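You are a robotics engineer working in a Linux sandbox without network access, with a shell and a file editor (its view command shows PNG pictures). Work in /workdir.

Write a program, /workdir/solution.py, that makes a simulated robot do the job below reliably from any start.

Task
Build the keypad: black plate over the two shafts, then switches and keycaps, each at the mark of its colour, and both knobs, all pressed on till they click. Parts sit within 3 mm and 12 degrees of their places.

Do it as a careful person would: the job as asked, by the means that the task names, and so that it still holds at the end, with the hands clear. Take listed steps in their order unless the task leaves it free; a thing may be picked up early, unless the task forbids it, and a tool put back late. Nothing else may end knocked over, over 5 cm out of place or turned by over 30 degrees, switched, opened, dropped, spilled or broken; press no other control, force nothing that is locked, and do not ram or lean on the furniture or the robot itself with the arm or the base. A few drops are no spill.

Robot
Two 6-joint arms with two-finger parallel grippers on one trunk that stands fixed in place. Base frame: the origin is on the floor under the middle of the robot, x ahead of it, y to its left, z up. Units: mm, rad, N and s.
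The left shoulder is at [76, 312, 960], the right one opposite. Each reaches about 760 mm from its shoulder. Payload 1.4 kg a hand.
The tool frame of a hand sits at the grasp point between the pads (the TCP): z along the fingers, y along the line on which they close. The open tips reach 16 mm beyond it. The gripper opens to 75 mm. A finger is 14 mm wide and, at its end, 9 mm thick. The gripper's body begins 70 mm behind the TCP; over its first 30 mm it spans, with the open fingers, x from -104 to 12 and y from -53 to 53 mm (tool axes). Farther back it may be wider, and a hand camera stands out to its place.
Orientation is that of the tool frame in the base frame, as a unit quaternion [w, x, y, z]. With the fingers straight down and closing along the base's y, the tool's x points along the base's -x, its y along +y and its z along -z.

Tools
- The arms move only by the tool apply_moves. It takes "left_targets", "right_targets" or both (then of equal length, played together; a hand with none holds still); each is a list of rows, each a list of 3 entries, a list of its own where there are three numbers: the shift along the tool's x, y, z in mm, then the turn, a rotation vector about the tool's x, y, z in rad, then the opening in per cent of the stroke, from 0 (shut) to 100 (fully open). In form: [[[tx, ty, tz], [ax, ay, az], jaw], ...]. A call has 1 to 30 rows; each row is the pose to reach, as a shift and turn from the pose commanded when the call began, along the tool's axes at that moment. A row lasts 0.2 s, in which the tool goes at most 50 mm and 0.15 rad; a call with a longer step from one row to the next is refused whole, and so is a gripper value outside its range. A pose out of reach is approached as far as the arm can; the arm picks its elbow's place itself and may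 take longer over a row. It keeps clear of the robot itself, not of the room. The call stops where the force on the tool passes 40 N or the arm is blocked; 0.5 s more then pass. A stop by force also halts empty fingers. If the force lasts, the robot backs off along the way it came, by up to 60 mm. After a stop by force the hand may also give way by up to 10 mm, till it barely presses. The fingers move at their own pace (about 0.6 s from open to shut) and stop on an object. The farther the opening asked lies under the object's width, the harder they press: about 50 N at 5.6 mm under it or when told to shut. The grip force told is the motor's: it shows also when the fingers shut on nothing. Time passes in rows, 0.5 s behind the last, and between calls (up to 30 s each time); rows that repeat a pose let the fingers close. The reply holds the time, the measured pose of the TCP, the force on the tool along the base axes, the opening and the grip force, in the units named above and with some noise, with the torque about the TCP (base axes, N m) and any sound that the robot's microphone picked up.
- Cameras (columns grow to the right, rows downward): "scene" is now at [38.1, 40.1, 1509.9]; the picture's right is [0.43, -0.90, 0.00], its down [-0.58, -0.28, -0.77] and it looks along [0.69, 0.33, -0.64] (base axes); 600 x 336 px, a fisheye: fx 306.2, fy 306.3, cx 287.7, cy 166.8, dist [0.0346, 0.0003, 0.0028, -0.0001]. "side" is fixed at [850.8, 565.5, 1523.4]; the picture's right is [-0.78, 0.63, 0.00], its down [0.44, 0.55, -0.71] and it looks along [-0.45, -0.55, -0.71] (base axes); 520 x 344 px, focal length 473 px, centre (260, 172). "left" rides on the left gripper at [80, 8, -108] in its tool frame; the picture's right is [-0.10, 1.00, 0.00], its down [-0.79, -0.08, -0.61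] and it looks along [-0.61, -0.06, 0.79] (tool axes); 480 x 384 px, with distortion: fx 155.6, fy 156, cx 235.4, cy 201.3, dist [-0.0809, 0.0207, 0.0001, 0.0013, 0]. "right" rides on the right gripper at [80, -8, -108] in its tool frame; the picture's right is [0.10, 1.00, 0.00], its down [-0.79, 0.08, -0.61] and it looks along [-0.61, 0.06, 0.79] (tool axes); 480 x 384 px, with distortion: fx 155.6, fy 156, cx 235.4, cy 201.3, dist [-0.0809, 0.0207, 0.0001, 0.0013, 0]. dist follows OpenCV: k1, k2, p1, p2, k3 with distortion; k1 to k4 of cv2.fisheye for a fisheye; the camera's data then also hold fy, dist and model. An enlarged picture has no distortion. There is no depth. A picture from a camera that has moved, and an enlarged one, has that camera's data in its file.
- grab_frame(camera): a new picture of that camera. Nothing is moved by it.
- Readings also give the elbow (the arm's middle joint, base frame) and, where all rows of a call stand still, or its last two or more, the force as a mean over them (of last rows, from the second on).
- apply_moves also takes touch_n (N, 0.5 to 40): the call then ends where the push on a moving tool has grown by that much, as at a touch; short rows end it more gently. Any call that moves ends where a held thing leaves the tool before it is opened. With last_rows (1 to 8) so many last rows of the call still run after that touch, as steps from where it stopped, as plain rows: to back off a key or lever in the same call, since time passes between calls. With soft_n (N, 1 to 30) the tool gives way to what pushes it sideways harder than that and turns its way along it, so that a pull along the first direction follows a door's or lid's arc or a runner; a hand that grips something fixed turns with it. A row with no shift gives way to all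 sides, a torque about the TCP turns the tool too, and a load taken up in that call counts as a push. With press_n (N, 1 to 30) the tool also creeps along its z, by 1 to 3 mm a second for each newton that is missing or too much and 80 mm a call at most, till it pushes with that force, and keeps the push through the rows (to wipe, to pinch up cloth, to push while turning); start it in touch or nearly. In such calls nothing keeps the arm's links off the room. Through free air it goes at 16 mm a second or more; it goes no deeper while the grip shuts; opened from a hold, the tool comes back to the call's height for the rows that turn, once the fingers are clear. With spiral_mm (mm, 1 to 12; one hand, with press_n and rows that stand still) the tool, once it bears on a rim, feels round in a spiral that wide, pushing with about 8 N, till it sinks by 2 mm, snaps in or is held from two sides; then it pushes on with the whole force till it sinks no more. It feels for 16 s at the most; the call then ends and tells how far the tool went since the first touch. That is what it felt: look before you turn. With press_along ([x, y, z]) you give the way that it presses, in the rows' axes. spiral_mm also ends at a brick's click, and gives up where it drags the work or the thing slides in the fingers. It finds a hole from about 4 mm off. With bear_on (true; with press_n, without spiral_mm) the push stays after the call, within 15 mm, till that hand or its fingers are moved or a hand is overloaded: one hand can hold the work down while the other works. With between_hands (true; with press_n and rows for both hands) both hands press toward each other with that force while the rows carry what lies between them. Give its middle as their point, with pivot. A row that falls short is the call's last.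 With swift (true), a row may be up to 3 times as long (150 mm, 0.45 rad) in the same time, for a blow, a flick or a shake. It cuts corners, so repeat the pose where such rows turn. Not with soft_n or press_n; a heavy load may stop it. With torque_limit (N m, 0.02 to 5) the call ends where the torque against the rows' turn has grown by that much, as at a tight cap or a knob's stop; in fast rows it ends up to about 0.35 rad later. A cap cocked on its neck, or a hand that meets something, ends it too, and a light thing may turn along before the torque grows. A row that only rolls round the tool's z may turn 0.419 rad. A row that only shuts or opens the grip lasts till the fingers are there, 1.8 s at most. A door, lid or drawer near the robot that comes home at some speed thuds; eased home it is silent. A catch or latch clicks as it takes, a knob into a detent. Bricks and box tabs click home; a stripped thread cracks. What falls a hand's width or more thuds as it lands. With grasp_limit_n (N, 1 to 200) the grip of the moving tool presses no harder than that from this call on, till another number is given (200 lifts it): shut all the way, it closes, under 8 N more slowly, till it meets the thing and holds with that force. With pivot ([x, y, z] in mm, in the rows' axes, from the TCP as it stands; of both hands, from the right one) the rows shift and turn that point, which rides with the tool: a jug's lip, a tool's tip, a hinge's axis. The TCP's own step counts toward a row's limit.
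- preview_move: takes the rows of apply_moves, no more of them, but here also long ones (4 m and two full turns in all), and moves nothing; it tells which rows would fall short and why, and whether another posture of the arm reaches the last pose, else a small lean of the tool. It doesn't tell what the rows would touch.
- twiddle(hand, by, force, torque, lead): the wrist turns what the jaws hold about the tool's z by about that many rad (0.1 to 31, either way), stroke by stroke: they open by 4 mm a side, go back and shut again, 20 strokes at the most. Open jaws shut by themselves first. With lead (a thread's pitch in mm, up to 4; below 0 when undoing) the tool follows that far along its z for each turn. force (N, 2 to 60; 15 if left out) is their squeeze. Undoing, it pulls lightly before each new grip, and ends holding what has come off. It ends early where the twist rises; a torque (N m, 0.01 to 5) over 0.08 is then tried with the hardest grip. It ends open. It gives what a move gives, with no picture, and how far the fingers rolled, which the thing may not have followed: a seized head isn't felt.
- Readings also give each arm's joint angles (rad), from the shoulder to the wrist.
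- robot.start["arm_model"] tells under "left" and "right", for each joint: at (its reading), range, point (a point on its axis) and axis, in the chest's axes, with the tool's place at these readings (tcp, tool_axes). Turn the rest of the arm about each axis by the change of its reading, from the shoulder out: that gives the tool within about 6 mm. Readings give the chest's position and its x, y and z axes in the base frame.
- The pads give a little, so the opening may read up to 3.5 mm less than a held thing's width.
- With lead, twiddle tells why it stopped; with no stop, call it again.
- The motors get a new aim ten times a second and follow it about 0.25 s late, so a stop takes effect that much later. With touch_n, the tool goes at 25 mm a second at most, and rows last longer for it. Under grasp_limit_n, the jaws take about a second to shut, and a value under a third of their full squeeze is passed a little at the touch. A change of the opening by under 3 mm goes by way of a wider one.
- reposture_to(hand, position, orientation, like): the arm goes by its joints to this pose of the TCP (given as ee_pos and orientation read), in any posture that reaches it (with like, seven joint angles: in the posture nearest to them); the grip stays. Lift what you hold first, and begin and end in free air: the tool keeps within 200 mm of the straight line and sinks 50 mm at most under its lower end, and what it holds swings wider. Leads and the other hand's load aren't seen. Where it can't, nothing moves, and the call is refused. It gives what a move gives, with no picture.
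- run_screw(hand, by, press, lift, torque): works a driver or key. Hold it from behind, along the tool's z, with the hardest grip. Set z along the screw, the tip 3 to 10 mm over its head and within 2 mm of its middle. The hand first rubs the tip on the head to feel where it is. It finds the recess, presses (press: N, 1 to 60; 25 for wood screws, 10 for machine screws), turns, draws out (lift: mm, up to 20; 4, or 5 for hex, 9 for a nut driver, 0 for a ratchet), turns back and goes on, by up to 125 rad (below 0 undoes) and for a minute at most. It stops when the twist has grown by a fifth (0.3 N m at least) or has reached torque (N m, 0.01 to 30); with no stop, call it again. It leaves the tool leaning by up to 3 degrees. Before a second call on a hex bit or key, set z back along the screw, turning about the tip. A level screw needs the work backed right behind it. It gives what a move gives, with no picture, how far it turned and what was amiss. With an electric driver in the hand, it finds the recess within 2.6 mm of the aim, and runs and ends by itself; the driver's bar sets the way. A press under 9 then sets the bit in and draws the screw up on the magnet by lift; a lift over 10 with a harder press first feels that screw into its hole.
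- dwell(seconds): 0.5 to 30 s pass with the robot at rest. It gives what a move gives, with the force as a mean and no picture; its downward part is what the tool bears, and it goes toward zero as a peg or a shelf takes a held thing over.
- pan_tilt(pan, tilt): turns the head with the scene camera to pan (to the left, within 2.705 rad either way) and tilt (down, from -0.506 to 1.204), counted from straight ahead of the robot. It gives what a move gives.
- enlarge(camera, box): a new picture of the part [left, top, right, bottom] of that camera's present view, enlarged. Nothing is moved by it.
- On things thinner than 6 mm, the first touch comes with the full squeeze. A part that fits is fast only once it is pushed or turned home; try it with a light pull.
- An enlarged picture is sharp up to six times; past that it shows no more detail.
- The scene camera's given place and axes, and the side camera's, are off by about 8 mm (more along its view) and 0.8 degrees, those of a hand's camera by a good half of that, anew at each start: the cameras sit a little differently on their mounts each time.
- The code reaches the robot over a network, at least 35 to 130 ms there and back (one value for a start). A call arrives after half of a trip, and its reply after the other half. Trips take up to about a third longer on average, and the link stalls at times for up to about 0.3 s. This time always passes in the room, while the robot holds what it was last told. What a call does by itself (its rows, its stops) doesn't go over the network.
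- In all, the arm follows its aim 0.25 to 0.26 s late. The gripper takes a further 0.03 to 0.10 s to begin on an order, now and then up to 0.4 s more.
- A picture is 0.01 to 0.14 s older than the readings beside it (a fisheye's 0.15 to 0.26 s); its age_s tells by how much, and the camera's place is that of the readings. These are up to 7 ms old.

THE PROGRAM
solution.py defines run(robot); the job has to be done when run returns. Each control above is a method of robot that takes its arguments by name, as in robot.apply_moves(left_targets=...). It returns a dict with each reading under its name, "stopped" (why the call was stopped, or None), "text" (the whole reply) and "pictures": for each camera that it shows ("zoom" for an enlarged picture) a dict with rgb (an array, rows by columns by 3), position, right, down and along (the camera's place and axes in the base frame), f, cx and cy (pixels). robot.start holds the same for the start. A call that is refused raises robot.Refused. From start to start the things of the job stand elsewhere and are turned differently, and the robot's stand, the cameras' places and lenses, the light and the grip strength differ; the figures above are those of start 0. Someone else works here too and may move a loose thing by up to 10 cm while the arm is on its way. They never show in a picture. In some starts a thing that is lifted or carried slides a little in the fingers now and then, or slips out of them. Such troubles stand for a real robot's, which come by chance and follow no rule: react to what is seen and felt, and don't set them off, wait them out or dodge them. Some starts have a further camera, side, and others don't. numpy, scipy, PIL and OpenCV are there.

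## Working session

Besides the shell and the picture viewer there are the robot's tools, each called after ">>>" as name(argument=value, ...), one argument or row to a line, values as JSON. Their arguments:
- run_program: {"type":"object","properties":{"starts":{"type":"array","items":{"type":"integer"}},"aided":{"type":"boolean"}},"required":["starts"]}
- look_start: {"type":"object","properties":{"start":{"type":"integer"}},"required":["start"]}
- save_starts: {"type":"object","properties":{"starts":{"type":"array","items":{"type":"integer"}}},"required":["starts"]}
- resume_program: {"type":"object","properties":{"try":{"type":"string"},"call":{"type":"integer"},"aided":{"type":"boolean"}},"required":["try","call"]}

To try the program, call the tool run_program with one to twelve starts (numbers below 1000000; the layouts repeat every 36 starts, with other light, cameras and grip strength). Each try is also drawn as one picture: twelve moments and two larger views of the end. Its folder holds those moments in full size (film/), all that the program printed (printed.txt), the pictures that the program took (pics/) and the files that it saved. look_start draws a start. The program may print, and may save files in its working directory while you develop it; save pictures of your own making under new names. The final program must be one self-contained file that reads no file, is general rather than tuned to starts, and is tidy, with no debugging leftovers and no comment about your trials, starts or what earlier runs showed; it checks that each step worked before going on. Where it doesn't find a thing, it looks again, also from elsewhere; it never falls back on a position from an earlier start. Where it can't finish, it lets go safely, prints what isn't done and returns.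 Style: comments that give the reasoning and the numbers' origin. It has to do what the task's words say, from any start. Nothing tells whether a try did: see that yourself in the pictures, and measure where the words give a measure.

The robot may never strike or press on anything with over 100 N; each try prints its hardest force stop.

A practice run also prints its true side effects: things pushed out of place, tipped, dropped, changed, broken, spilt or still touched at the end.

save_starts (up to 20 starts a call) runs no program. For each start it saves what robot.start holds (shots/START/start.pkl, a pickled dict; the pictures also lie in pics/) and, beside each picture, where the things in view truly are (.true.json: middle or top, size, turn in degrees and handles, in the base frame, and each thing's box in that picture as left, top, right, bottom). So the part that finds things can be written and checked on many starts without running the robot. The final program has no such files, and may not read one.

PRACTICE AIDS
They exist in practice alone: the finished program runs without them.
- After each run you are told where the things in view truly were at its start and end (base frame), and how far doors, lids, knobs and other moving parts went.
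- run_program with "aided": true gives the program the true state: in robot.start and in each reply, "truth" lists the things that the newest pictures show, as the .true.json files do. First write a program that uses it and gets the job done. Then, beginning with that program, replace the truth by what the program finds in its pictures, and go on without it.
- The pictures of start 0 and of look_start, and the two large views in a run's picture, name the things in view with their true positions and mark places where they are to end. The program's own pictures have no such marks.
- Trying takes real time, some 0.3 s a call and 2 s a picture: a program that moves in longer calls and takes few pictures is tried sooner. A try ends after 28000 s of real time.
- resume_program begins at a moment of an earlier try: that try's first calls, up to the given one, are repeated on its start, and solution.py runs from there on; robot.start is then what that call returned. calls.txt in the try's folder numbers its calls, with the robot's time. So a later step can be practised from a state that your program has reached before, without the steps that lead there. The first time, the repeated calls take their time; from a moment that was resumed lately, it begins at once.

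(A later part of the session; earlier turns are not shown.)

```bash
cd /workdir && cat src/d_arm.py src/e_survey.py
```

```text
# ------------------------------------------------------------------ the arms

def camera_pose(picture):
    pose = shift(*picture["position"])
    axes = np.array([picture["right"], picture["down"], picture["along"]]).T
    pose[:3, :3] = Rotation.from_matrix(axes).as_matrix()
    return pose


def enlarge_on(robot, camera, lens, local):
    """An enlarged picture that holds these points (camera's frame), up to the sharp six times."""
    local = np.array(local, float)
    local[:, 2] = np.maximum(local[:, 2], 0.4 * np.hypot(local[:, 0], local[:, 1]))
    matrix = np.array([[lens["f"], 0, lens["cx"]], [0, lens["fy"], lens["cy"]], [0, 0, 1]])
    project = cv2.fisheye.projectPoints if len(lens["dist"]) == 4 else cv2.projectPoints
    pixels = project(local[None], np.zeros(3), np.zeros(3), matrix, np.array(lens["dist"], float))[0]
    size = np.array(lens["rgb"].shape[1::-1], float)
    pixels = pixels.reshape(-1, 2).clip(0, size)
    half = size / 2 * np.clip((np.ptp(pixels, axis=0) / size).max(), 1 / 6, 1)
    middle = np.clip((pixels.min(0) + pixels.max(0)) / 2, half, size - half)
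    box = [int(round(value)) for value in (*(middle - half), *(middle + half))]
    return robot.enlarge(camera=camera, box=box)["pictures"]["zoom"]


def hand_pose(position, heading, tilt):
    """Fingers down but leaning by tilt toward heading, closing level; the camera trails."""
    return upright(position, heading) @ turn("y", np.pi - tilt)


def heading_of(hand):
    return yaw_of(hand) + np.pi


def tilt_of(hand):
    return np.arctan2(-hand[2, 0], -hand[2, 2])


class Arm:
    """One arm. Its poses are true ones: the read pose, put right by the joints' offsets."""

    # Lengths and ranges from robot.start["arm_model"]: azimuth, shoulder, elbow (0 is
    # straight), pitch, yaw, roll. The azimuth is kept to the front and the arm's own side.
    UPPER, FORE, WRIST, BEND = 264.0, 252.3, 73.6, 0.2402
    LOW = np.array([-1.9, -1.536, 0.0, -1.536, -1.536, -2.059])
    HIGH = np.array([1.9, 2.059, 2.814, 1.536, 1.536, 2.059])
    TO_TCP = shift(44, 0, 166.6)
    STROKE = 75.0
    # The joints' springs in N mm/rad, from the torque read against their lag under a push.
    STIFFNESS = np.array([80, 90, 80, 20, 20, 20]) * 1e3

    def __init__(self, robot, hand):
        self.robot, self.hand = robot, hand
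        self.side = 1 if hand == "left" else -1
        self.root = np.array(robot.start["chest position"]) + (60, 300 * self.side, 0)
        self.offsets = np.zeros(6)
        self.jaw = self.STROKE
        self.calibrated = False
        self.clicks = 0
        self.aim = None
        self.note(robot.start)
        self.lens = robot.start["pictures"][hand]
        self.given_mount = self.mount = inverse(self.read) @ camera_pose(self.lens)

    def note(self, reply):
        w, x, y, z = reply[f"{self.hand}_orientation"]
        self.read = shift(*reply[f"{self.hand}_ee_pos"])
        self.read[:3, :3] = Rotation.from_quat([x, y, z, w]).as_matrix()
        self.opening = reply[f"{self.hand}_grip_width"]
        self.force = np.r_[reply[f"{self.hand}_wrist_force"], reply[f"{self.hand}_wrist_torque"]]  # DBG
        # A part snaps as it catches, and pops if it is pulled off again.
        heard = str(reply.get("heard"))
        self.clicks += ("snap" in heard or "click" in heard) - ("pop" in heard)
        return reply

    def forward(self, joints):
        azimuth, shoulder, elbow, pitch, yaw, roll = joints
        return (upright(self.root, azimuth) @ shift(20) @ turn("y", shoulder) @ shift(z=self.UPPER)
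                @ turn("y", elbow) @ shift(z=self.FORE) @ turn("y", pitch + self.BEND)
                @ shift(z=self.WRIST) @ turn("x", -yaw) @ turn("z", roll) @ self.TO_TCP)

    def solve(self, pose):
        """The joint angles for a pose, and how many mm the arm is short of full stretch."""
        wrist = pose[:3, 3] - pose[:3, :3] @ self.TO_TCP[:3, 3] - self.root
        azimuth = np.arctan2(wrist[1], wrist[0])
        axes = turn("z", -azimuth)[:3, :3] @ pose[:3, :3]
        slope = np.arctan2(axes[0, 2], axes[2, 2]) % (2 * np.pi)
        out = np.hypot(wrist[0], wrist[1]) - 20 - self.WRIST * np.sin(slope)
        high = wrist[2] - self.WRIST * np.cos(slope)
        span = np.hypot(out, high)
        elbow = np.arccos(np.clip((span ** 2 - self.UPPER ** 2 - self.FORE ** 2)
                                  / (2 * self.UPPER * self.FORE), -1, 1))
        shoulder = np.arctan2(out, high) - np.arctan2(self.FORE * np.sin(elbow),
                                                      self.UPPER + self.FORE * np.cos(elbow))
        joints = [azimuth, shoulder, elbow, slope - shoulder - elbow - self.BEND,
                  np.arcsin(np.clip(axes[1, 2], -1, 1)), np.arctan2(axes[1, 0], axes[1, 1])]
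        return np.array(joints), self.UPPER + self.FORE - span

    def strain(self, pose):
        """A cost for a pose near the arm's limits; infinite beyond them. The command has to lie
        up to 10 mm and 3 degrees past the pose, to make up for sag and friction."""
        joints, slack = self.solve(pose)
        joints -= self.offsets
        room = np.delete(np.minimum(joints - self.LOW, self.HIGH - joints), 2).min()
        room = min(room, self.HIGH[2] - joints[2])
        if slack < 4 or room < 0.05:
            return np.inf
        return 2 * ramp(slack, 25, 4) ** 2 + ramp(room, 0.2, 0.05) ** 2

    def within_reach(self, pose, margin=14):
        """The pose, or one near it: margin mm short of a straight arm, with all joints in range."""
        for _ in range(3):
            lacking = max(0, margin - self.solve(pose)[1])
            pose = shift(*lacking * unit((self.root - pose[:3, 3]) * (1, 1, 0))) @ pose
        joints = self.solve(pose)[0] - self.offsets
        return self.forward(joints.clip(self.LOW + 0.04, self.HIGH - 0.04) + self.offsets)

    def offset(self, pose, offsets):
        joints = self.solve(pose)[0]
        return self.forward(joints + offsets) @ inverse(self.forward(joints)) @ pose

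    @property
    def pose(self):
        return self.offset(self.read, self.offsets)

    @property
    def aimed(self):
        return self.pose if self.aim is None else self.offset(self.aim, self.offsets)

    def as_read(self, pose):
        """What the motors will read at a true pose; the second pass takes out the first's error."""
        read = self.offset(pose, -self.offsets)
        return read @ inverse(self.offset(read, self.offsets)) @ pose

    def send(self, steps):
        rows = [[step[3:].tolist(), step[:3].tolist(), 100 * self.jaw / self.STROKE] for step in steps]
        reply = self.note(self.robot.apply_moves(**{f"{self.hand}_targets": rows}))
        log("  call", self.hand, len(rows), "at", self.pose[:3, 3], "F", np.array(reply[f"{self.hand}_wrist_force"]), self.opening, remarks(reply), end="")  # DBG
        return reply

    def follow(self, poses, jaw=None, pressing=False):
        """Runs through the poses, a row each. The rows count from the commanded pose, but are
        reckoned from the read one: so every call also makes up for the sag that has built up.
        After pressing they are reckoned from the aim, which the tool was kept from reaching.
        False if a row was out of reach, which ends the move."""
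        self.jaw = self.jaw if jaw is None else float(np.clip(jaw, 0, self.STROKE))
        origin, reads = self.read if self.aim is None else self.aim, [self.as_read(pose) for pose in poses]
        self.aim = None
        for first in range(0, len(reads), 30):
            rows = reads[first:first + 30]
            reply = self.send([to_vector(inverse(origin) @ read) for read in rows])
            origin = rows[-1]
            log("     miss", pv(shift(*(self.read[:3, 3] - origin[:3, 3])) @ from_vector(np.r_[to_vector(inverse(origin) @ self.read)[:3], 0, 0, 0])))  # DBG
            if pressing: keep("press", (self.hand, origin, self.read, self.force))  # DBG
            if reply["stopped"]:
                raise Setback(f"the {self.hand} arm stopped: {reply['stopped']}")
            if "out of reach" in reply["text"]:
                return False
        self.aim = origin if pressing else None
        return True

    def line(self, goal, pace=30.0, jaw=None):
        """A straight move at pace mm a row, and one more row to settle."""
        self.follow([*straight(self.aimed, goal, pace), goal], jaw)

    def press(self, goal, force):
        """Goes gently to goal, and aims past it as far as it takes to push down with this force.
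        Aiming straight down would also shove outward, as shoulder and elbow give way."""
        joints = self.solve(goal)[0]
        levers = np.array([self.forward(joints + 1e-3 * step)[2, 3] - goal[2, 3] for step in np.eye(6)]) / 1e-3
        aim = self.forward(joints - force * levers / self.STIFFNESS)
        lead = straight(self.pose, goal, 3) if self.aim is None else [self.aimed]
        self.follow([*lead, *straight(lead[-1], aim, 4), aim], pressing=True)

    def feel(self, goal):
        """Lowers the hand to a touch near goal: it has one when 5 mm more bring it no lower."""
        for depth in range(4, 30, 5):
            before = self.pose[2, 3]
            self.press(shift(z=-depth) @ goal, 0.5)
            if depth > 4 and self.pose[2, 3] > before - 1:
                return self.ease()
        raise Setback(f"the {self.hand} hand finds nothing under it")

    def ease(self):
        """Takes the push back without moving: a sideways pull of a few N levers a keycap off."""
        self.line(shift(z=-1) @ self.pose, 8)

    def swing(self, start, goal):
        """Poses from start to goal by even turns of the joints, which stay in range that way.
        Where that would dip under the straight line, they are raised to it."""
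        first, last = self.solve(self.as_read(start))[0], self.solve(self.as_read(goal))[0]
        for count in itertools.count(2):
            poses = []
            for part in np.linspace(0, 1, count + 1):
                eased = part - 0.5 * np.sin(2 * np.pi * part) / (2 * np.pi)
                pose = self.forward(first + eased * (last - first) + self.offsets)
                pose[2, 3] = max(pose[2, 3], start[2, 3] + eased * (goal[2, 3] - start[2, 3]))
                poses.append(self.within_reach(pose, 4))
            poses[0], poses[-1] = start, goal
            steps = np.array([to_vector(inverse(a) @ b) for a, b in zip(poses, poses[1:])])
            # A row may go 50 mm and 0.15 rad.
            if np.linalg.norm(steps[:, 3:], axis=1).max() < 44 and np.linalg.norm(steps[:, :3], axis=1).max() < 0.135:
                return poses[1:]

    def grip(self, jaw):
        """Moves the fingers alone. The least shift in the rows would jolt the joints."""
        self.jaw = float(np.clip(jaw, 0, self.STROKE))
        self.send([np.zeros(6)] * 4)

    def look(self, points):
        """A view from the hand's camera that holds these points."""
        local = carry(inverse(self.pose @ self.mount), points)
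        picture = enlarge_on(self.robot, self.hand, self.lens, local)
        keep("lookdiff", to_vector(inverse(self.read) @ camera_pose(picture) @ inverse(self.given_mount)))  # DBG
        self.read = camera_pose(picture) @ inverse(self.given_mount)
        return View(picture, self.pose @ self.mount)

    def fingers(self):
        return finger_shape(self.opening), self.pose

    def see_fingertips(self):
        """The camera's place on the gripper as the open fingertips show it: (share, mount)."""
        view = self.look(carry(self.pose, box_corners((2, -55, -19), (8, 55, 18))))
        tips, share = track(finger_shape(self.STROKE), self.pose, [view], [],
                            (0.002, 0.002, 0.008, 6, 6, 6), (9, 5, 2, 1, 0.6))
        log("tips", pv(inverse(self.pose) @ tips), share, sketch(view, finger_shape(75), tips, sc=1))  # DBG
        return share, inverse(tips) @ view.pose

    def fit_offsets(self, sights, known, doubt):
        """Fits the joints' offsets to sights of the case: (read pose, case in the camera's frame).
        Gives the case's pose, a small turn for the camera's mount, and the worst miss in mm."""
        def misses(x):
            case, tweak = upright(x[6:9], x[9]), from_vector(np.r_[x[10:], 0, 0, 0])
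            return np.array([to_vector(inverse(case) @ self.offset(read, x[:6]) @ tweak @ self.mount @ seen)
                             for read, seen in sights])

        # A sight is good to 0.3 degrees and, as the arm bends, to 1.5 mm. The shoulder and elbow
        # read within a degree, the wrist within three, and the mount is turned by half a degree.
        expected = np.r_[np.zeros(6), known[:3, 3], yaw_of(known), 0, 0, 0]
        spread = np.r_[0.01, 0.015, 0.015, 0.05, 0.05, 0.05, doubt, doubt, doubt, doubt / 500, 0.008, 0.008, 0.008]
        x = least_squares(lambda x: np.r_[(misses(x) / np.repeat((0.005, 1.5), 3)).ravel(), (x - expected) / spread],
                          expected, x_scale=spread).x
        self.offsets = x[:6]
        log("cal", x[:6] / DEG, x[6:9], x[9] / DEG, x[10:] / DEG, abs(misses(x)[:, 3:]).max(), abs(misses(x)[:, :3]).max() / DEG)  # DBG
        return upright(x[6:9], x[9]), from_vector(np.r_[x[10:], 0, 0, 0]), abs(misses(x)[:, 3:]).max()


# ------------------------------------------------------------------ finding the things

def join(pictures):
    """One view straight down from the head, out of its enlarged pictures (1.3 px a mm)."""
    pose = shift(*pictures[0]["position"]) @ turn("z", -np.pi / 2) @ turn("x", np.pi)
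    size, whole = (2000, 1060), {"f": 950.0, "cx": 1000.0, "cy": 1120.0}
    total, weight = 0.0, 1e-6

    def matrix(lens):
        return np.array([[lens["f"], 0, lens["cx"] - 0.5], [0, lens["f"], lens["cy"] - 0.5], [0, 0, 1]])

    for picture in pictures:
        warp = matrix(picture) @ camera_pose(picture)[:3, :3].T @ pose[:3, :3] @ np.linalg.inv(matrix(whole))
        rows, columns = (np.minimum(np.arange(n), np.arange(n)[::-1]) for n in picture["rgb"].shape[:2])
        layers = np.dstack([picture["rgb"], np.minimum.outer(rows, columns)]).astype(np.float32)
        layers = cv2.warpPerspective(layers, warp, size, flags=cv2.INTER_CUBIC | cv2.WARP_INVERSE_MAP)
        inside = layers[..., 3:].clip(0)
        total, weight = total + layers[..., :3] * inside, weight + inside
    return View({**whole, "rgb": (total / weight).clip(0, 255)}, pose)


def fit_case(view, order, guess, others, lean=0.02):
    """The marks first, since no other edge can be taken for theirs; then the whole outline.
    Where the hand hides most of the marks, the outline alone does better."""
    spread = (lean, lean, 0.05, 8, 8, 8)
    pose, _ = track(case_shape(order, True), guess, [view], others, spread, (9, 5, 2.5))
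    fit = track(case_shape(order), pose, [view], others, spread, (2.5, 1.2, 0.6))
    for start in (guess, pose):
        if fit[1] < 0.97:
            other = track(case_shape(order), start, [view], others, spread, (5, 4, 2.5, 1.2, 0.6))
            fit = max(fit, other, key=lambda option: option[1])
    return fit


def find_case(view, z, orders, others=(), lean=0.02):
    """The case's pose and the order of its marks, or None. Any two patches may be marks; their
    spacing gives the distance, so z need only be near. Rows of four and three are tried first."""
    patches = {colour: [blob[:3, 3] for blob in view.blobs(colour, z, 40, 520)] for colour in COLOURS}
    guesses = []
    for order, (i, j) in itertools.product(orders, itertools.combinations(range(4), 2)):
        for first, second in itertools.product(patches[order[i]], patches[order[j]]):
            way = (second - first) / (SOCKET_X[j] - SOCKET_X[i])
            scale = np.linalg.norm(way)
            if 0.7 < scale < 1.4:
                count = sum(any(np.linalg.norm(first + way * (x - SOCKET_X[i]) - patch) < 5
                                for patch in patches[colour]) for x, colour in zip(SOCKET_X, order))
                pose = upright(view.eye + (first - view.eye) / scale, np.arctan2(way[1], way[0]))
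                guesses.append((count + (j - i) / 4, order, pose @ shift(-SOCKET_X[i], -MARK_Y)))
    fits = [(*fit_case(view, order, pose, others, lean), order)
            for _, order, pose in sorted(guesses, key=lambda guess: -guess[0])[:4]]
    pose, share, order = max(fits, key=lambda fit: fit[1], default=(None, 0, None))
    return (pose, order) if share > 0.75 else None


def recognise(view, part, blob, level, others, play=3.0):
    """Fits a part that stands upright, about level high, to a patch of its paint.
    Gives the best pose and the share of the outline that bears it out."""
    point = view.at_height(blob[:3, 3], level + part.middle) - part.middle * UP
    spread = (0.01, 0.01, 0.3, 6, 6, play)
    yaws = yaw_of(blob) + np.array([0, 30, 60] if part.turns == 4 else [0]) * DEG
    reaches = (8, 5, 3) if part.kind == "plate" else (3, 2)
    fits = [track(part.shape, upright(point, yaw), [view], others, spread, reaches) for yaw in yaws]
    pose, _ = max(fits, key=lambda fit: fit[1])
    pose, share = track(part.shape, pose, [view], others, spread, (1.5, 1, 0.6))
    if part.kind == "knob":
        # A ring has the same rim, but not the same middle.
        share *= 0.4 + 0.6 * view.painted(carry(pose, circle(2, part.middle, 8)), "pale")
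    return pose, share


def patches_of(view, part, level):
    least, most = (3000, 9000) if part.kind == "plate" else (90, 750)
    return view.blobs(part.paint, level + part.middle, least, most)
```

```bash
cd /workdir && cat src/f_bench.py src/g_plan.py dev/dbg.py dev/lg.sh dev/build.py dev/ed.py
```

```text
# ------------------------------------------------------------------ what is known of the table

# The beam that carries the arms. A hand comes from above, so it counts down to the floor.
BEAM = np.eye(4), (-200, -436, 0), (163, 436, 863)
# Unknown things near the work, such as folded glasses, are taken to be this high.
CLUTTER_HEIGHT = 42.0
REST_HEIGHT = 12.0


def box_distance(points, pose, low, high):
    local = carry(inverse(pose), points)
    beyond = np.maximum(low - local, local - high)
    return np.linalg.norm(beyond.clip(0), axis=-1) + beyond.max(-1).clip(None, 0)


class Bench:
    """The case, the parts, and whatever else the hands must keep clear of."""

    def __init__(self, case, order):
        self.case, self.order = level_off(case), order
        self.level = case[2, 3] - CASE_HEIGHT
        self.parts = keypad_parts(order)
        self.plate = self.parts[0]
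        self.rest = None
        self.ground = np.zeros((0, 2), np.float32)
        self.mistakes = []
        self.clutter = None

    def fitted(self):
        return [(part.shape, self.case @ part.seat) for part in self.parts if part.home]

    def scenery(self, without=None):
        """The shapes that may hide something, with their poses."""
        loose = [(part.shape, part.pose) for part in self.parts
                 if not part.home and part.pose is not None and part is not without]
        return [(case_shape(self.order), self.case), *self.fitted(), *loose]

    def boxes(self, without=None):
        boxes = [BEAM, (self.case, CASE_LOW, CASE_HIGH)]
        boxes += [(self.case, (x - 4, -4, 0), (x + 4, 4, 16)) for x in SHAFT_X]
        boxes += [(pose, shape.corners.min(0), shape.corners.max(0)) for shape, pose in self.scenery(without)[1:]]
        if self.rest is not None:
            boxes += [(self.rest, (x - 5, -24, -REST_HEIGHT), (x + 5, 24, 0)) for x in (-60, 60)]
        return boxes

    def room(self, points, boxes):
        """How far each point is from the nearest thing."""
        gaps = np.min([box_distance(points, *box) for box in boxes], axis=0)
        if self.clutter is None:
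            return gaps
        view, spaces = self.clutter
        feet = np.c_[points[:, :2], np.full(len(points), self.level)]
        columns, rows = view.pixels(feet).astype(int).clip(0, view.size - 1).T
        return np.minimum(gaps, np.maximum(spaces[rows, columns], points[:, 2] - self.level - CLUTTER_HEIGHT))

    def map_clutter(self, view):
        """Whatever is neither wood nor a known thing. Glare pales the wood and shade darkens it,
        but only other things are both paler and darker."""
        hue, saturation, value = cv2.cvtColor(view.rgb / 255, cv2.COLOR_RGB2HSV).transpose(2, 0, 1)
        mask = ((saturation < 0.45) | (abs(hue - 26) > 16)
                | (saturation < 0.72) & (value < 0.6 * np.median(value))).astype(np.uint8)
        for pose, low, high in self.boxes():
            corners = carry(pose, box_corners(np.subtract(low, 7), np.add(high, 7)))
            cv2.fillConvexPoly(mask, cv2.convexHull(view.pixels(corners).astype(np.int32)), 0)
        mask = cv2.morphologyEx(mask, cv2.MORPH_OPEN, np.ones((3, 3)))
        millimetres = (view.eye[2] - self.level) / view.focal
        self.clutter = view, cv2.distanceTransform(1 - mask, cv2.DIST_L2, 3) * millimetres - 2

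    def sightings(self, view, part, others):
        """Where in the view the part may be: (score, pose)."""
        # The marks and the parts already fitted have the same paints.
        taken = [carry(self.case, (x, MARK_Y, 0)) for x in SOCKET_X]
        taken += [carry(self.case @ other.seat, (0, 0, other.middle)) for other in self.parts if other.home]
        taken += [carry(self.case, (x, 0, 0)) for x in SOCKET_X]
        found = []
        for blob in patches_of(view, part, self.level):
            if distance(blob, self.case) > 550 or any(
                    np.linalg.norm(view.at_height(blob[:3, 3], point[2]) - point) < 7 for point in taken):
                continue
            local = carry(inverse(self.case), view.at_height(blob[:3, 3], self.case[2, 3] + part.middle))
            if (local[:2] > CASE_LOW[:2]).all() and (local[:2] < CASE_HIGH[:2]).all():
                level, play = self.case[2, 3] + 2, 5
            elif part.kind == "plate":
                level, play = self.level + REST_HEIGHT / 2, 8
            else:
                level, play = self.level, 3
            pose, share = recognise(view, part, blob, level, others, play)
            if all(name != part.name or distance(pose, place) > 20 for name, place in self.mistakes):
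                # The parts are laid out round the case; a look-alike far off is less likely one.
                found.append((share - 0.5 * ramp(distance(pose, self.case), 350, 550), pose))
        return found

    def identify(self, view, parts, others, least):
        """Gives each of these parts the best place that no other part has."""
        seen = {part.name: self.sightings(view, part, others) for part in parts}
        claims = [(score, part, pose) for part in parts for score, pose in seen[part.name]]
        for score, part, pose in sorted(claims, key=lambda claim: -claim[0]):
            if score > least and part.pose is None and all(
                    other.home or other.pose is None or distance(other.pose, pose) > 13 for other in self.parts):
                part.pose = pose
                log("found", part.name, pv(pose), score)  # DBG
        if self.rest is None and self.plate.pose is not None and not self.plate.home:
            self.rest = level_off(self.plate.pose)
        # The table is convex, so it is known to reach as far as any of the things has stood.
        places = [self.case, *(part.pose for part in parts if part.pose is not None
                               and distance(part.pose, self.case) < 400)]
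        self.ground = np.vstack([self.ground, [pose[:2, 3] for pose in places]]).astype(np.float32)

    def free_spots(self, part, rank):
        """Places on the table with room for the part and the fingers, the lowest in rank first."""
        hull = cv2.convexHull(self.ground)
        low, high = self.ground.min(0), self.ground.max(0)
        grid = [(x, y, self.level) for x in np.arange(low[0], high[0], 10) for y in np.arange(low[1], high[1], 10)
                if cv2.pointPolygonTest(hull, (float(x), float(y)), True) > -10]
        grid = np.array(grid).reshape(-1, 3)
        room = self.room(grid + 5 * UP, self.boxes(part))
        spots = []
        for index in np.argsort([rank(point) + 6 * max(0, 50 - gap) for point, gap in zip(grid, room)]):
            if room[index] > 28 and all(np.linalg.norm(grid[index] - spot) > 45 for spot in spots):
                spots.append(grid[index])
        return spots


# ------------------------------------------------------------------ choosing arm and grip

# The fingers lean forward to reach far. Beyond 54 degrees the camera would meet the table,
# and at -30 the gripper's body comes as near to it.
TILTS = np.array([-30, -20, -10, 0, 8, 15, 22, 28, 33, 38, 42, 46, 49, 52, 54]) * DEG
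# The fingers open this much wider than a part to take it, and to let it go in its seat.
TAKE_GAP, LEAVE_GAP = 9.0, 4.0
# The cost of putting a part down and taking it again, against 1 for a lean of 38 degrees.
RELAY = 2.5
# Friction holds a part in pads that are this far from square to it.
LEAN, SKEW = 10 * DEG, 20 * DEG


@functools.cache
def hand_points(opening):
    """Points over the fingers, the gripper's body and the camera, in the tool frame."""
    sections = ((PAD_END, -7, 9), (8, -7, 9), (0, -14, 9), (-15, -26, 9), (-32, -47, 14), (-49, -68, 21))
    fingers = [(x, side * (opening / 2 + out), z) for z, back, thick in sections
               for x in np.linspace(back, PAD_HALF, 3) for out in (0, thick) for side in (-1, 1)]
    body = itertools.product(np.linspace(-104, 12, 5), np.linspace(-53, 53, 5), (-70, -100))
    return np.array([*fingers, *body, *box_corners((69, -19, -119), (91, 19, -97))])


def grip_pose(part, tilt):
    """The hand in the frame of a standing part, heading along its x. The pads' lowest corner lies
    behind the part's axis by so much that the patch which they cover is centred on it."""
    hand = hand_pose((0, 0, 0), 0, tilt)
    side = PAD_HALF if tilt >= 0 else -PAD_HALF
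    corner = np.array([-side * ramp(abs(tilt), 45 * DEG, 0), 0, part.low])
    return shift(*corner - carry(hand, (side, 0, PAD_END))) @ hand


class Planner:
    """Weighs the ways to get one part to its seat."""

    def __init__(self, bench, arms, part, failures):
        self.bench, self.arms, self.part, self.failures = bench, arms, part, failures
        self.boxes = bench.boxes(part)
        self.best_seat = functools.cache(self.seat_for)

    def cost(self, arm, hand, opening, boxes, load=np.zeros((0, 3))):
        cost = max(arm.strain(hand), arm.strain(shift(z=15) @ hand))
        if cost == np.inf:
            return cost
        room = self.bench.room(np.vstack([carry(hand, hand_points(opening)), load]), boxes).min()
        # The camera has to see the part too.
        sight = carry(hand, np.linspace((0, 0, 10), arm.mount[:3, 3], 12)[2:])
        hidden = ramp(self.bench.room(sight, boxes).min(), 3, -5)
        tried = sum(other is arm and distance(hand, pose) < 25 and np.trace(inverse(pose) @ hand) > 3.9
                    for other, pose in self.failures)
        return (cost + ((tilt_of(hand) - 12 * DEG) / (26 * DEG)) ** 2 + 2 * hidden + 1.5 * tried
                + ramp(room, 6, 1) + 2 * max(0, 1 - room))

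    def seat_for(self, arm, tilt):
        """The cheapest pose for the part at its seat, with the hand at this tilt: (cost, seat)."""
        part, case = self.part, self.bench.case
        # Here the fingertips are meant to come close to the case and the plate.
        boxes = [box for box in self.boxes if box[2][0] < 80 or box is BEAM]
        boxes.append((case, CASE_LOW, np.subtract(CASE_HIGH, (0, 0, 8))))
        # The flatter the hand, the flatter the camera's view of the case.
        flat = 6 * ramp(tilt, 28 * DEG, 46 * DEG)
        seats = [(0, seat) for seat in part.turned(part.seat)]
        if part.kind == "plate":
            # Its holes are 4 mm wider than the shafts, so it also goes on with one edge raised.
            seats += [(1.5, seat @ shift(z=5) @ turn("x", side * LEAN)) for _, seat in seats for side in (-1, 1)]
        grip = grip_pose(part, tilt)
        best = (np.inf, None)
        for extra, seat in seats:
            hand = case @ seat @ grip
            cost = extra + flat + self.cost(arm, hand, part.width + LEAVE_GAP, boxes)
            if cost < best[0]:
                # The case is measured best with its marks in sight.
                others = [(finger_shape(part.width), hand), (part.shape, case @ seat), *self.bench.fitted()]
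                marks = carry(case, [(x, MARK_Y, 0) for x in SOCKET_X])
                cost += 1 - in_sight(marks, (hand @ arm.mount)[:3, 3], others).mean()
                best = min(best, (cost, seat), key=lambda option: option[0])
        return best

    def grasps(self, pose, skew=0.0, lean=0.0):
        """(cost, arm, tilt, hand) for the ways to take the part from this pose. With skew or lean
        the pads are not square to its sides; leaning, they go lower, so that both bear."""
        part = self.part
        askew = shift(z=-part.width / 2 * abs(np.sin(lean))) @ turn("z", skew) @ turn("x", lean)
        opening = part.width * (np.cos(skew) + abs(np.sin(skew))) + TAKE_GAP
        for tilt, turned in itertools.product(TILTS, part.turned(pose)):
            hand = turned @ askew @ grip_pose(part, tilt)
            for arm in self.arms:
                cost = self.cost(arm, hand, opening, self.boxes) + 1.5 * (skew != 0) + 1.5 * (lean != 0)
                if cost < np.inf:
                    yield cost, arm, tilt, hand

    def direct(self, grasps):
        return min(((cost + self.best_seat(arm, tilt)[0], arm, tilt, hand) for cost, arm, tilt, hand in grasps),
                   key=lambda option: option[0], default=(np.inf, None, None, None))

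    def lay_down(self, arm, held):
        """The best pose in which to put the held part on the table: (cost, hand)."""
        part = self.part
        if part.kind == "plate" and self.bench.rest is not None:
            return min(((self.cost(arm, pose @ inverse(held), part.width + TAKE_GAP, self.boxes), pose @ inverse(held))
                        for pose in part.turned(self.bench.rest)), key=lambda option: option[0])
        fitter = min(self.arms, key=lambda other: min(self.best_seat(other, tilt)[0] for tilt in TILTS))
        # Both hands work best some 350 mm from their shoulders.
        spots = self.bench.free_spots(part, lambda spot: max(abs(np.hypot(*(spot - other.root)[:2]) - 350)
                                                             for other in (arm, fitter)))
        best = (np.inf, None)
        for spot in spots[:6]:
            ahead = np.arctan2(*(spot - arm.root)[1::-1])
            poses = [upright(spot, ahead + turned * DEG) for turned in range(-180, 180, 15)]
            costs = [self.cost(arm, pose @ inverse(held), part.width + TAKE_GAP, self.boxes,
                               carry(pose, part.shape.edges[0][::4])) for pose in poses]
            for index in np.argsort(costs)[:1 if part.kind == "knob" else 4]:
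                if costs[index] + 0.5 < best[0]:
                    cost = costs[index] + self.direct(self.grasps(poses[index]))[0]
                    best = min(best, (cost, poses[index] @ inverse(held)), key=lambda option: option[0])
        return best

    def plan(self):
        """The arm, its pose on the part, and the seat; or no seat, where the part is to be
        put down elsewhere first."""
        part = self.part
        grasps = list(self.grasps(part.pose))
        if part.kind == "plate":
            grasps += [grasp for side in (-1, 1) for grasp in self.grasps(part.pose, lean=side * LEAN)]
        cost, arm, tilt, hand = self.direct(grasps)
        if cost > RELAY:
            if part.turns == 4:
                grasps += [grasp for side in (-1, 1) for grasp in self.grasps(part.pose, skew=side * SKEW)]
            if not grasps:
                raise Setback(f"the {part.name} is out of reach")
            first, helper, _, grasp = min(grasps, key=lambda option: option[0])
            if cost > first + RELAY:
                onward = self.lay_down(helper, inverse(grasp) @ part.pose)[0]
                if cost > first + RELAY + onward:
                    log("plan relay", part.name, helper.hand, tilt_of(grasp) / DEG, first, onward, "direct", cost)  # DBG
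                    return helper, grasp, None
        if cost == np.inf:
            raise Setback(f"no hand can bring the {part.name} to its seat")
        log("plan", part.name, arm.hand, tilt / DEG, cost, "seat", self.best_seat(arm, tilt)[0], pv(self.best_seat(arm, tilt)[1]))  # DBG
        return arm, hand, self.best_seat(arm, tilt)[1]


import pickle, time
np.set_printoptions(precision=2, suppress=True, linewidth=200)
_count = {"n": 0, "img": 0}
def log(*a, end="\n"):
    if not a[0].startswith("     miss") and _count.get("open"): print(file=open("log.txt", "a"))
    _count["open"] = end == ""
    a = [round(float(x), 2) if isinstance(x, (float, np.floating)) else x for x in a]
    print(*a, end=end, file=open("log.txt", "a"))
def remarks(r):
    print(r["text"], "\n", file=open("texts.txt", "a"))
    ex = {a: b for a, b in r.items() if not any(a.endswith(e) for e in ("_pos", "orientation", "_force", "torque", "width", "angles", "elbow", "position", "axes", "tilt", "truth", "pictures", "text", "clock", "mean force", "z of")) and b is not None}
    return f"t={r['clock']} " + (str(ex) if ex else "")
def pv(T):
    v = to_vector(T); return f"{v[3:]} {v[:3] / DEG}"
def sketch(view, shape, pose, others=(), txt="", sc=1):
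    im = cv2.resize(view.rgb.clip(0, 255).astype(np.uint8)[..., ::-1], None, fx=sc, fy=sc, interpolation=cv2.INTER_CUBIC); im = (255 * (im / 255) ** .75).astype(np.uint8)
    P, N, S, D = find_edges(shape, pose, view, others, .7)
    W = carry(pose, P); m = ((W - view.eye) * N).sum(1)
    for w, n, mm, d in zip(W, N, m, D):
        u = (view.pixels(w) + .5) * sc; cv2.circle(im, tuple(u.astype(int).tolist()), 1, (255, 255, 0), -1)
        if d > .3:
            u = (view.pixels(w - n * mm) + .5) * sc; cv2.circle(im, tuple(u.astype(int).tolist()), 1, (255, 0, 255) if abs(mm) > .3 else (0, 255, 0), -1)
    cv2.putText(im, txt, (2, 14), 0, .55, (255, 255, 255), 1)
    _count["img"] += 1
    cv2.imwrite("fit_%03d.jpg" % _count["img"], im)
    return _count["img"]
def keep(name, x):
    with open(name + ".pkl", "ab") as f: pickle.dump(x, f)
def show_map(bench, view):
    im = view.rgb.clip(0, 255).astype(np.uint8)[..., ::-1].copy()
    m = bench.clutter[1] < -1.5; im[m] = im[m] // 2 + np.array([100, 0, 100], np.uint8)
    for p in bench.parts:
        if p.pose is not None and not p.home:
            u = view.pixels(p.pose[:3, 3]).astype(int).tolist(); cv2.putText(im, p.name, (u[0] + 12, u[1]), 0, .6, (255, 255, 255), 1); cv2.circle(im, tuple(u), 2, (0, 255, 255), -1)
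    _count["img"] += 1
    cv2.imwrite("fit_%03d.jpg" % _count["img"], im[100:, 100:-100]); log("map", _count["img"])

def _named(make):
    def made(*a):
        shape = make(*a); shape.made = (make.__name__, a); return shape
    return made
case_shape, plate_shape, switch_shape, keycap_shape, knob_shape, finger_shape = map(_named, (case_shape, plate_shape, switch_shape, keycap_shape, knob_shape, finger_shape))
_view_init = View.__init__
def _init(self, picture, pose):
    _view_init(self, picture, pose); self.picture = picture
View.__init__ = _init
def dump(name, view, shape, guess, others):
    p = view.picture
    keep("views", dict(n=_count["img"], name=name, jpg=cv2.imencode(".jpg", p["rgb"][..., ::-1], [1, 97, cv2.IMWRITE_JPEG_SAMPLING_FACTOR, cv2.IMWRITE_JPEG_SAMPLING_FACTOR_444])[1], f=p["f"], cx=p["cx"], cy=p["cy"], pose=view.pose, shape=shape.made, guess=guess, others=[(s.made, T) for s, T in others]))
    return ""
#!/bin/bash
# lg.sh run from-regex to-regex [nth]
awk -v a="$2" -v b="$3" -v n="${4:-1}" '$0~a{if(!f&&++c==n)f=1} f{print} f&&$0~b&&++k>0{exit}' /workdir/runs/$1/log.txt | sed -e 's/np.float64//g' -e 's/  */ /g' -e 's/\[ /[/g' -e 's/ \]/]/g' | cut -c1-${W:-150}
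import sys,glob,re
# python3 dev/build.py [final] [extra files...]
final='final' in sys.argv
extra=[a for a in sys.argv[1:] if a!='final']
src=''.join(open(f).read() for f in sorted(glob.glob('/workdir/src/[a-y]_*.py')))
if final:
    src=''.join(l for l in src.splitlines(True) if '# DBG' not in l)
else:
    src+=open('/workdir/dev/dbg.py').read()
for e in extra: src+='\n\n'+open(e).read()
open('/workdir/solution.py','w').write(src)
compile(src,'solution.py','exec')
print(len(src.splitlines()),'lines')
def sub(f,a,b,n=1):
    f='/workdir/src/'+[x for x in __import__('os').listdir('/workdir/src') if x.startswith(f)][0] if len(f)==1 else f
    s=open(f).read(); assert s.count(a)>=1,(f,a); assert n==0 or s.count(a)==1,('many',f,a)
    open(f,'w').write(s.replace(a,b))
def between(f,a,b,new):
    "replace from the start of a up to (not including) b"
    f='/workdir/src/'+[x for x in __import__('os').listdir('/workdir/src') if x.startswith(f)][0]
    s=open(f).read(); i=s.index(a); j=s.index(b,i+1) if b else len(s)
    open(f,'w').write(s[:i]+new+s[j:])
```

```bash
cd /workdir && grep -n "SETBACK\|^plan\|stopped\|felt" runs/019_start34/log.txt | cut -c1-200; echo; grep -n "SETBACK\|^plan\|stopped\|felt" runs/019_start6/log.txt | cut -c1-220
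```

```text
43:plan plate left 8.0 2.46 seat 0.52 [0. 0. 0.] [0. 0. 0.]
166:plan red switch left 15.0 0.02 seat 0.01 [-42.    0.   -2.5] [ 0.  0. 90.]
203:plan yellow switch left 15.0 0.02 seat 0.01 [-14.    0.   -2.5] [  0.   0. 180.]
241:plan green switch left 8.0 0.04 seat 0.02 [14.   0.  -2.5] [0. 0. 0.]
349:plan blue switch left 15.0 0.03 seat 0.01 [42.   0.  -2.5] [0. 0. 0.]
410:plan red keycap left 15.0 0.57 seat 0.56 [-42.    0.   14.5] [  0.   0. 180.]
422:  felt 761.75 seen 761.94 bench 763.34
455:plan yellow keycap left 15.0 0.57 seat 0.56 [-14.    0.   14.5] [  0.   0. 180.]
467:  felt 761.99 seen 763.52 bench 763.34
497:plan green keycap left 8.0 0.59 seat 0.57 [14.   0.  14.5] [0. 0. 0.]
509:  felt 762.04 seen 761.95 bench 763.34
540:plan blue keycap left -10.0 1.98 seat 1.26 [42.   0.  14.5] [0. 0. 0.]
552:  felt 759.0 seen 745.14 bench 763.34
561:  call left 4 at [214.32 129.41 780.69] F [ 2.2 -0.2  7.4] 23.3 t=448.6 {'stopped': 'stopped in row 1 (left hand): the force on the tool passed its limit at 40 N (the readings are from after the s
563:SETBACK blue keycap the fingers missed the blue keycap
570:plan blue keycap left -10.0 3.48 seat 1.26 [42.   0.  14.5] [0. 0. 0.]
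581:  felt 760.17 seen 746.4 bench 763.34
583:SETBACK blue keycap the blue keycap was lost from sight
590:plan blue keycap left -10.0 2.72 seat 1.26 [42.   0.  14.5] [0. 0. 0.]
604:  felt 762.53 seen 749.61 bench 763.34
609:SETBACK blue keycap the blue keycap was lost from sight
616:plan blue keycap left -10.0 4.23 seat 1.26 [42.   0.  14.5] [0. 0. 0.]
630:  felt 762.43 seen 750.73 bench 763.34
635:SETBACK blue keycap the blue keycap was lost from sight
642:plan knob left 15.0 0.02 seat 0.01 [-76.   0.   5.] [ 0.  0. 30.]
655:  felt 761.52 seen 763.02 bench 763.34
699:plan knob left 15.0 0.02 seat 0.01 [76.  0.  5.] [0. 0. 0.]
711:  felt 762.94 seen 763.41 bench 763.34

42:plan plate left 15.0 0.52 seat 0.51 [0. 0. 0.] [0. 0. 0.]
111:plan red switch left 15.0 0.03 seat 0.01 [-42.    0.   -2.5] [ 0.  0. 90.]
203:plan yellow switch left 15.0 0.27 seat 0.26 [-14.    0.   -2.5] [0. 0. 0.]
267:plan green switch left 15.0 0.03 seat 0.01 [14.   0.  -2.5] [0. 0. 0.]
347:plan blue switch left 22.0 0.3 seat 0.15 [42.   0.  -2.5] [0. 0. 0.]
422:plan red keycap left 15.0 1.07 seat 1.06 [-42.    0.   14.5] [0. 0. 0.]
429:SETBACK red keycap the red keycap was lost from sight
440:plan yellow keycap left 15.0 0.82 seat 0.81 [-14.    0.   14.5] [0. 0. 0.]
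455:  felt 762.24 seen 754.96 bench 762.08
485:plan relay green keycap right 14.75 0.01 0.61 direct 5.93
516:plan relay green keycap right 14.75 0.01 0.58 direct 5.6
527:  felt 757.17 seen 757.11 bench 762.08
544:plan green keycap left 15.0 0.57 seat 0.56 [14.   0.  14.5] [0. 0. 0.]
560:  felt 762.33 seen 759.81 bench 762.08
599:plan relay blue keycap right 14.94 0.01 0.85 direct 4.82
614:  felt 758.36 seen 758.21 bench 762.08
634:plan blue keycap left 22.0 0.84 seat 0.69 [42.   0.  14.5] [0. 0. 0.]
650:  felt 762.1 seen 759.98 bench 762.08
734:SETBACK blue keycap the case is not where it was
748:  call left 4 at [398.84 212.32 784.02] F [-0.8 -1.8  5.3] 17.6 t=782.5 {'stopped': 'stopped in row 3 (left hand): the force on the tool passed its limit at 41 N (the readings are from after the stop); the commanded 
749:SETBACK red keycap the left arm stopped: stopped in row 3 (left hand): the force on the tool passed its limit at 41 N (the readings are from after the stop); the commanded pose is now the measured one
762:  call left 4 at [400.04 212.38 784.8 ] F [-0.9  0.3  6.3] 17.6 t=817.5 {'stopped': 'stopped in row 4 (left hand): the force on the tool passed its limit at 41 N (the readings are from after the stop); the commanded 
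763:SETBACK blue keycap the left arm stopped: stopped in row 4 (left hand): the force on the tool passed its limit at 41 N (the readings are from after the stop); the commanded pose is now the measured one
776:  call left 4 at [399.79 212.06 785.79] F [ 0.  -0.1  5.3] 17.6 t=852.2 {'stopped': 'stopped in row 4 (left hand): the force on the tool passed its limit at 42 N (the readings are from after the stop); the commanded 
777:SETBACK red keycap the left arm stopped: stopped in row 4 (left hand): the force on the tool passed its limit at 42 N (the readings are from after the stop); the commanded pose is now the measured one
789:  call left 4 at [396.41 211.03 785.67] F [ 0.2 -0.3  5.7] 17.6 t=885.6 {'stopped': 'stopped in row 4 (left hand): the force on the tool passed its limit at 40 N (the readings are from after the stop); the commanded 
790:SETBACK blue keycap the left arm stopped: stopped in row 4 (left hand): the force on the tool passed its limit at 40 N (the readings are from after the stop); the commanded pose is now the measured one
803:  call left 4 at [401.27 213.72 783.07] F [ 0.6 -1.2  4.9] 17.6 t=920.3 {'stopped': 'stopped in row 3 (left hand): the force on the tool passed its limit at 41 N (the readings are from after the stop); the commanded 
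804:SETBACK red keycap the left arm stopped: stopped in row 3 (left hand): the force on the tool passed its limit at 41 N (the readings are from after the stop); the commanded pose is now the measured one
817:  call left 4 at [400.05 213.17 783.3 ] F [ 0.4 -0.4  3.8] 17.6 t=958.6 {'stopped': 'stopped in row 4 (left hand): the force on the tool passed its limit at 41 N (the readings are from after the stop); the commanded 
818:SETBACK blue keycap the left arm stopped: stopped in row 4 (left hand): the force on the tool passed its limit at 41 N (the readings are from after the stop); the commanded pose is now the measured one
831:  call left 4 at [400.27 214.23 784.46] F [-1.  -0.9  6.3] 17.6 t=995.3 {'stopped': 'stopped in row 3 (left hand): the force on the tool passed its limit at 40 N (the readings are from after the stop); the commanded 
832:SETBACK knob the left arm stopped: stopped in row 3 (left hand): the force on the tool passed its limit at 40 N (the readings are from after the stop); the commanded pose is now the measured one
845:  call left 4 at [399.12 213.56 783.81] F [-0.8 -0.8  6.5] 17.6 t=1033.6 {'stopped': 'stopped in row 3 (left hand): the force on the tool passed its limit at 40 N (the readings are from after the stop); the commanded
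846:SETBACK knob the left arm stopped: stopped in row 3 (left hand): the force on the tool passed its limit at 40 N (the readings are from after the stop); the commanded pose is now the measured one
861:plan relay knob right 28.08 0.38 0.4 direct 5.73
875:  felt 757.67 seen 762.49 bench 762.08
893:plan knob left 15.0 0.03 seat 0.01 [-76.   0.   5.] [  0.   0. 165.]
909:  felt 762.42 seen 762.24 bench 762.08
940:plan knob right 28.0 0.76 seat 0.37 [76.  0.  5.] [  0.   0. 150.]
957:  felt 756.36 seen 762.66 bench 762.08
```

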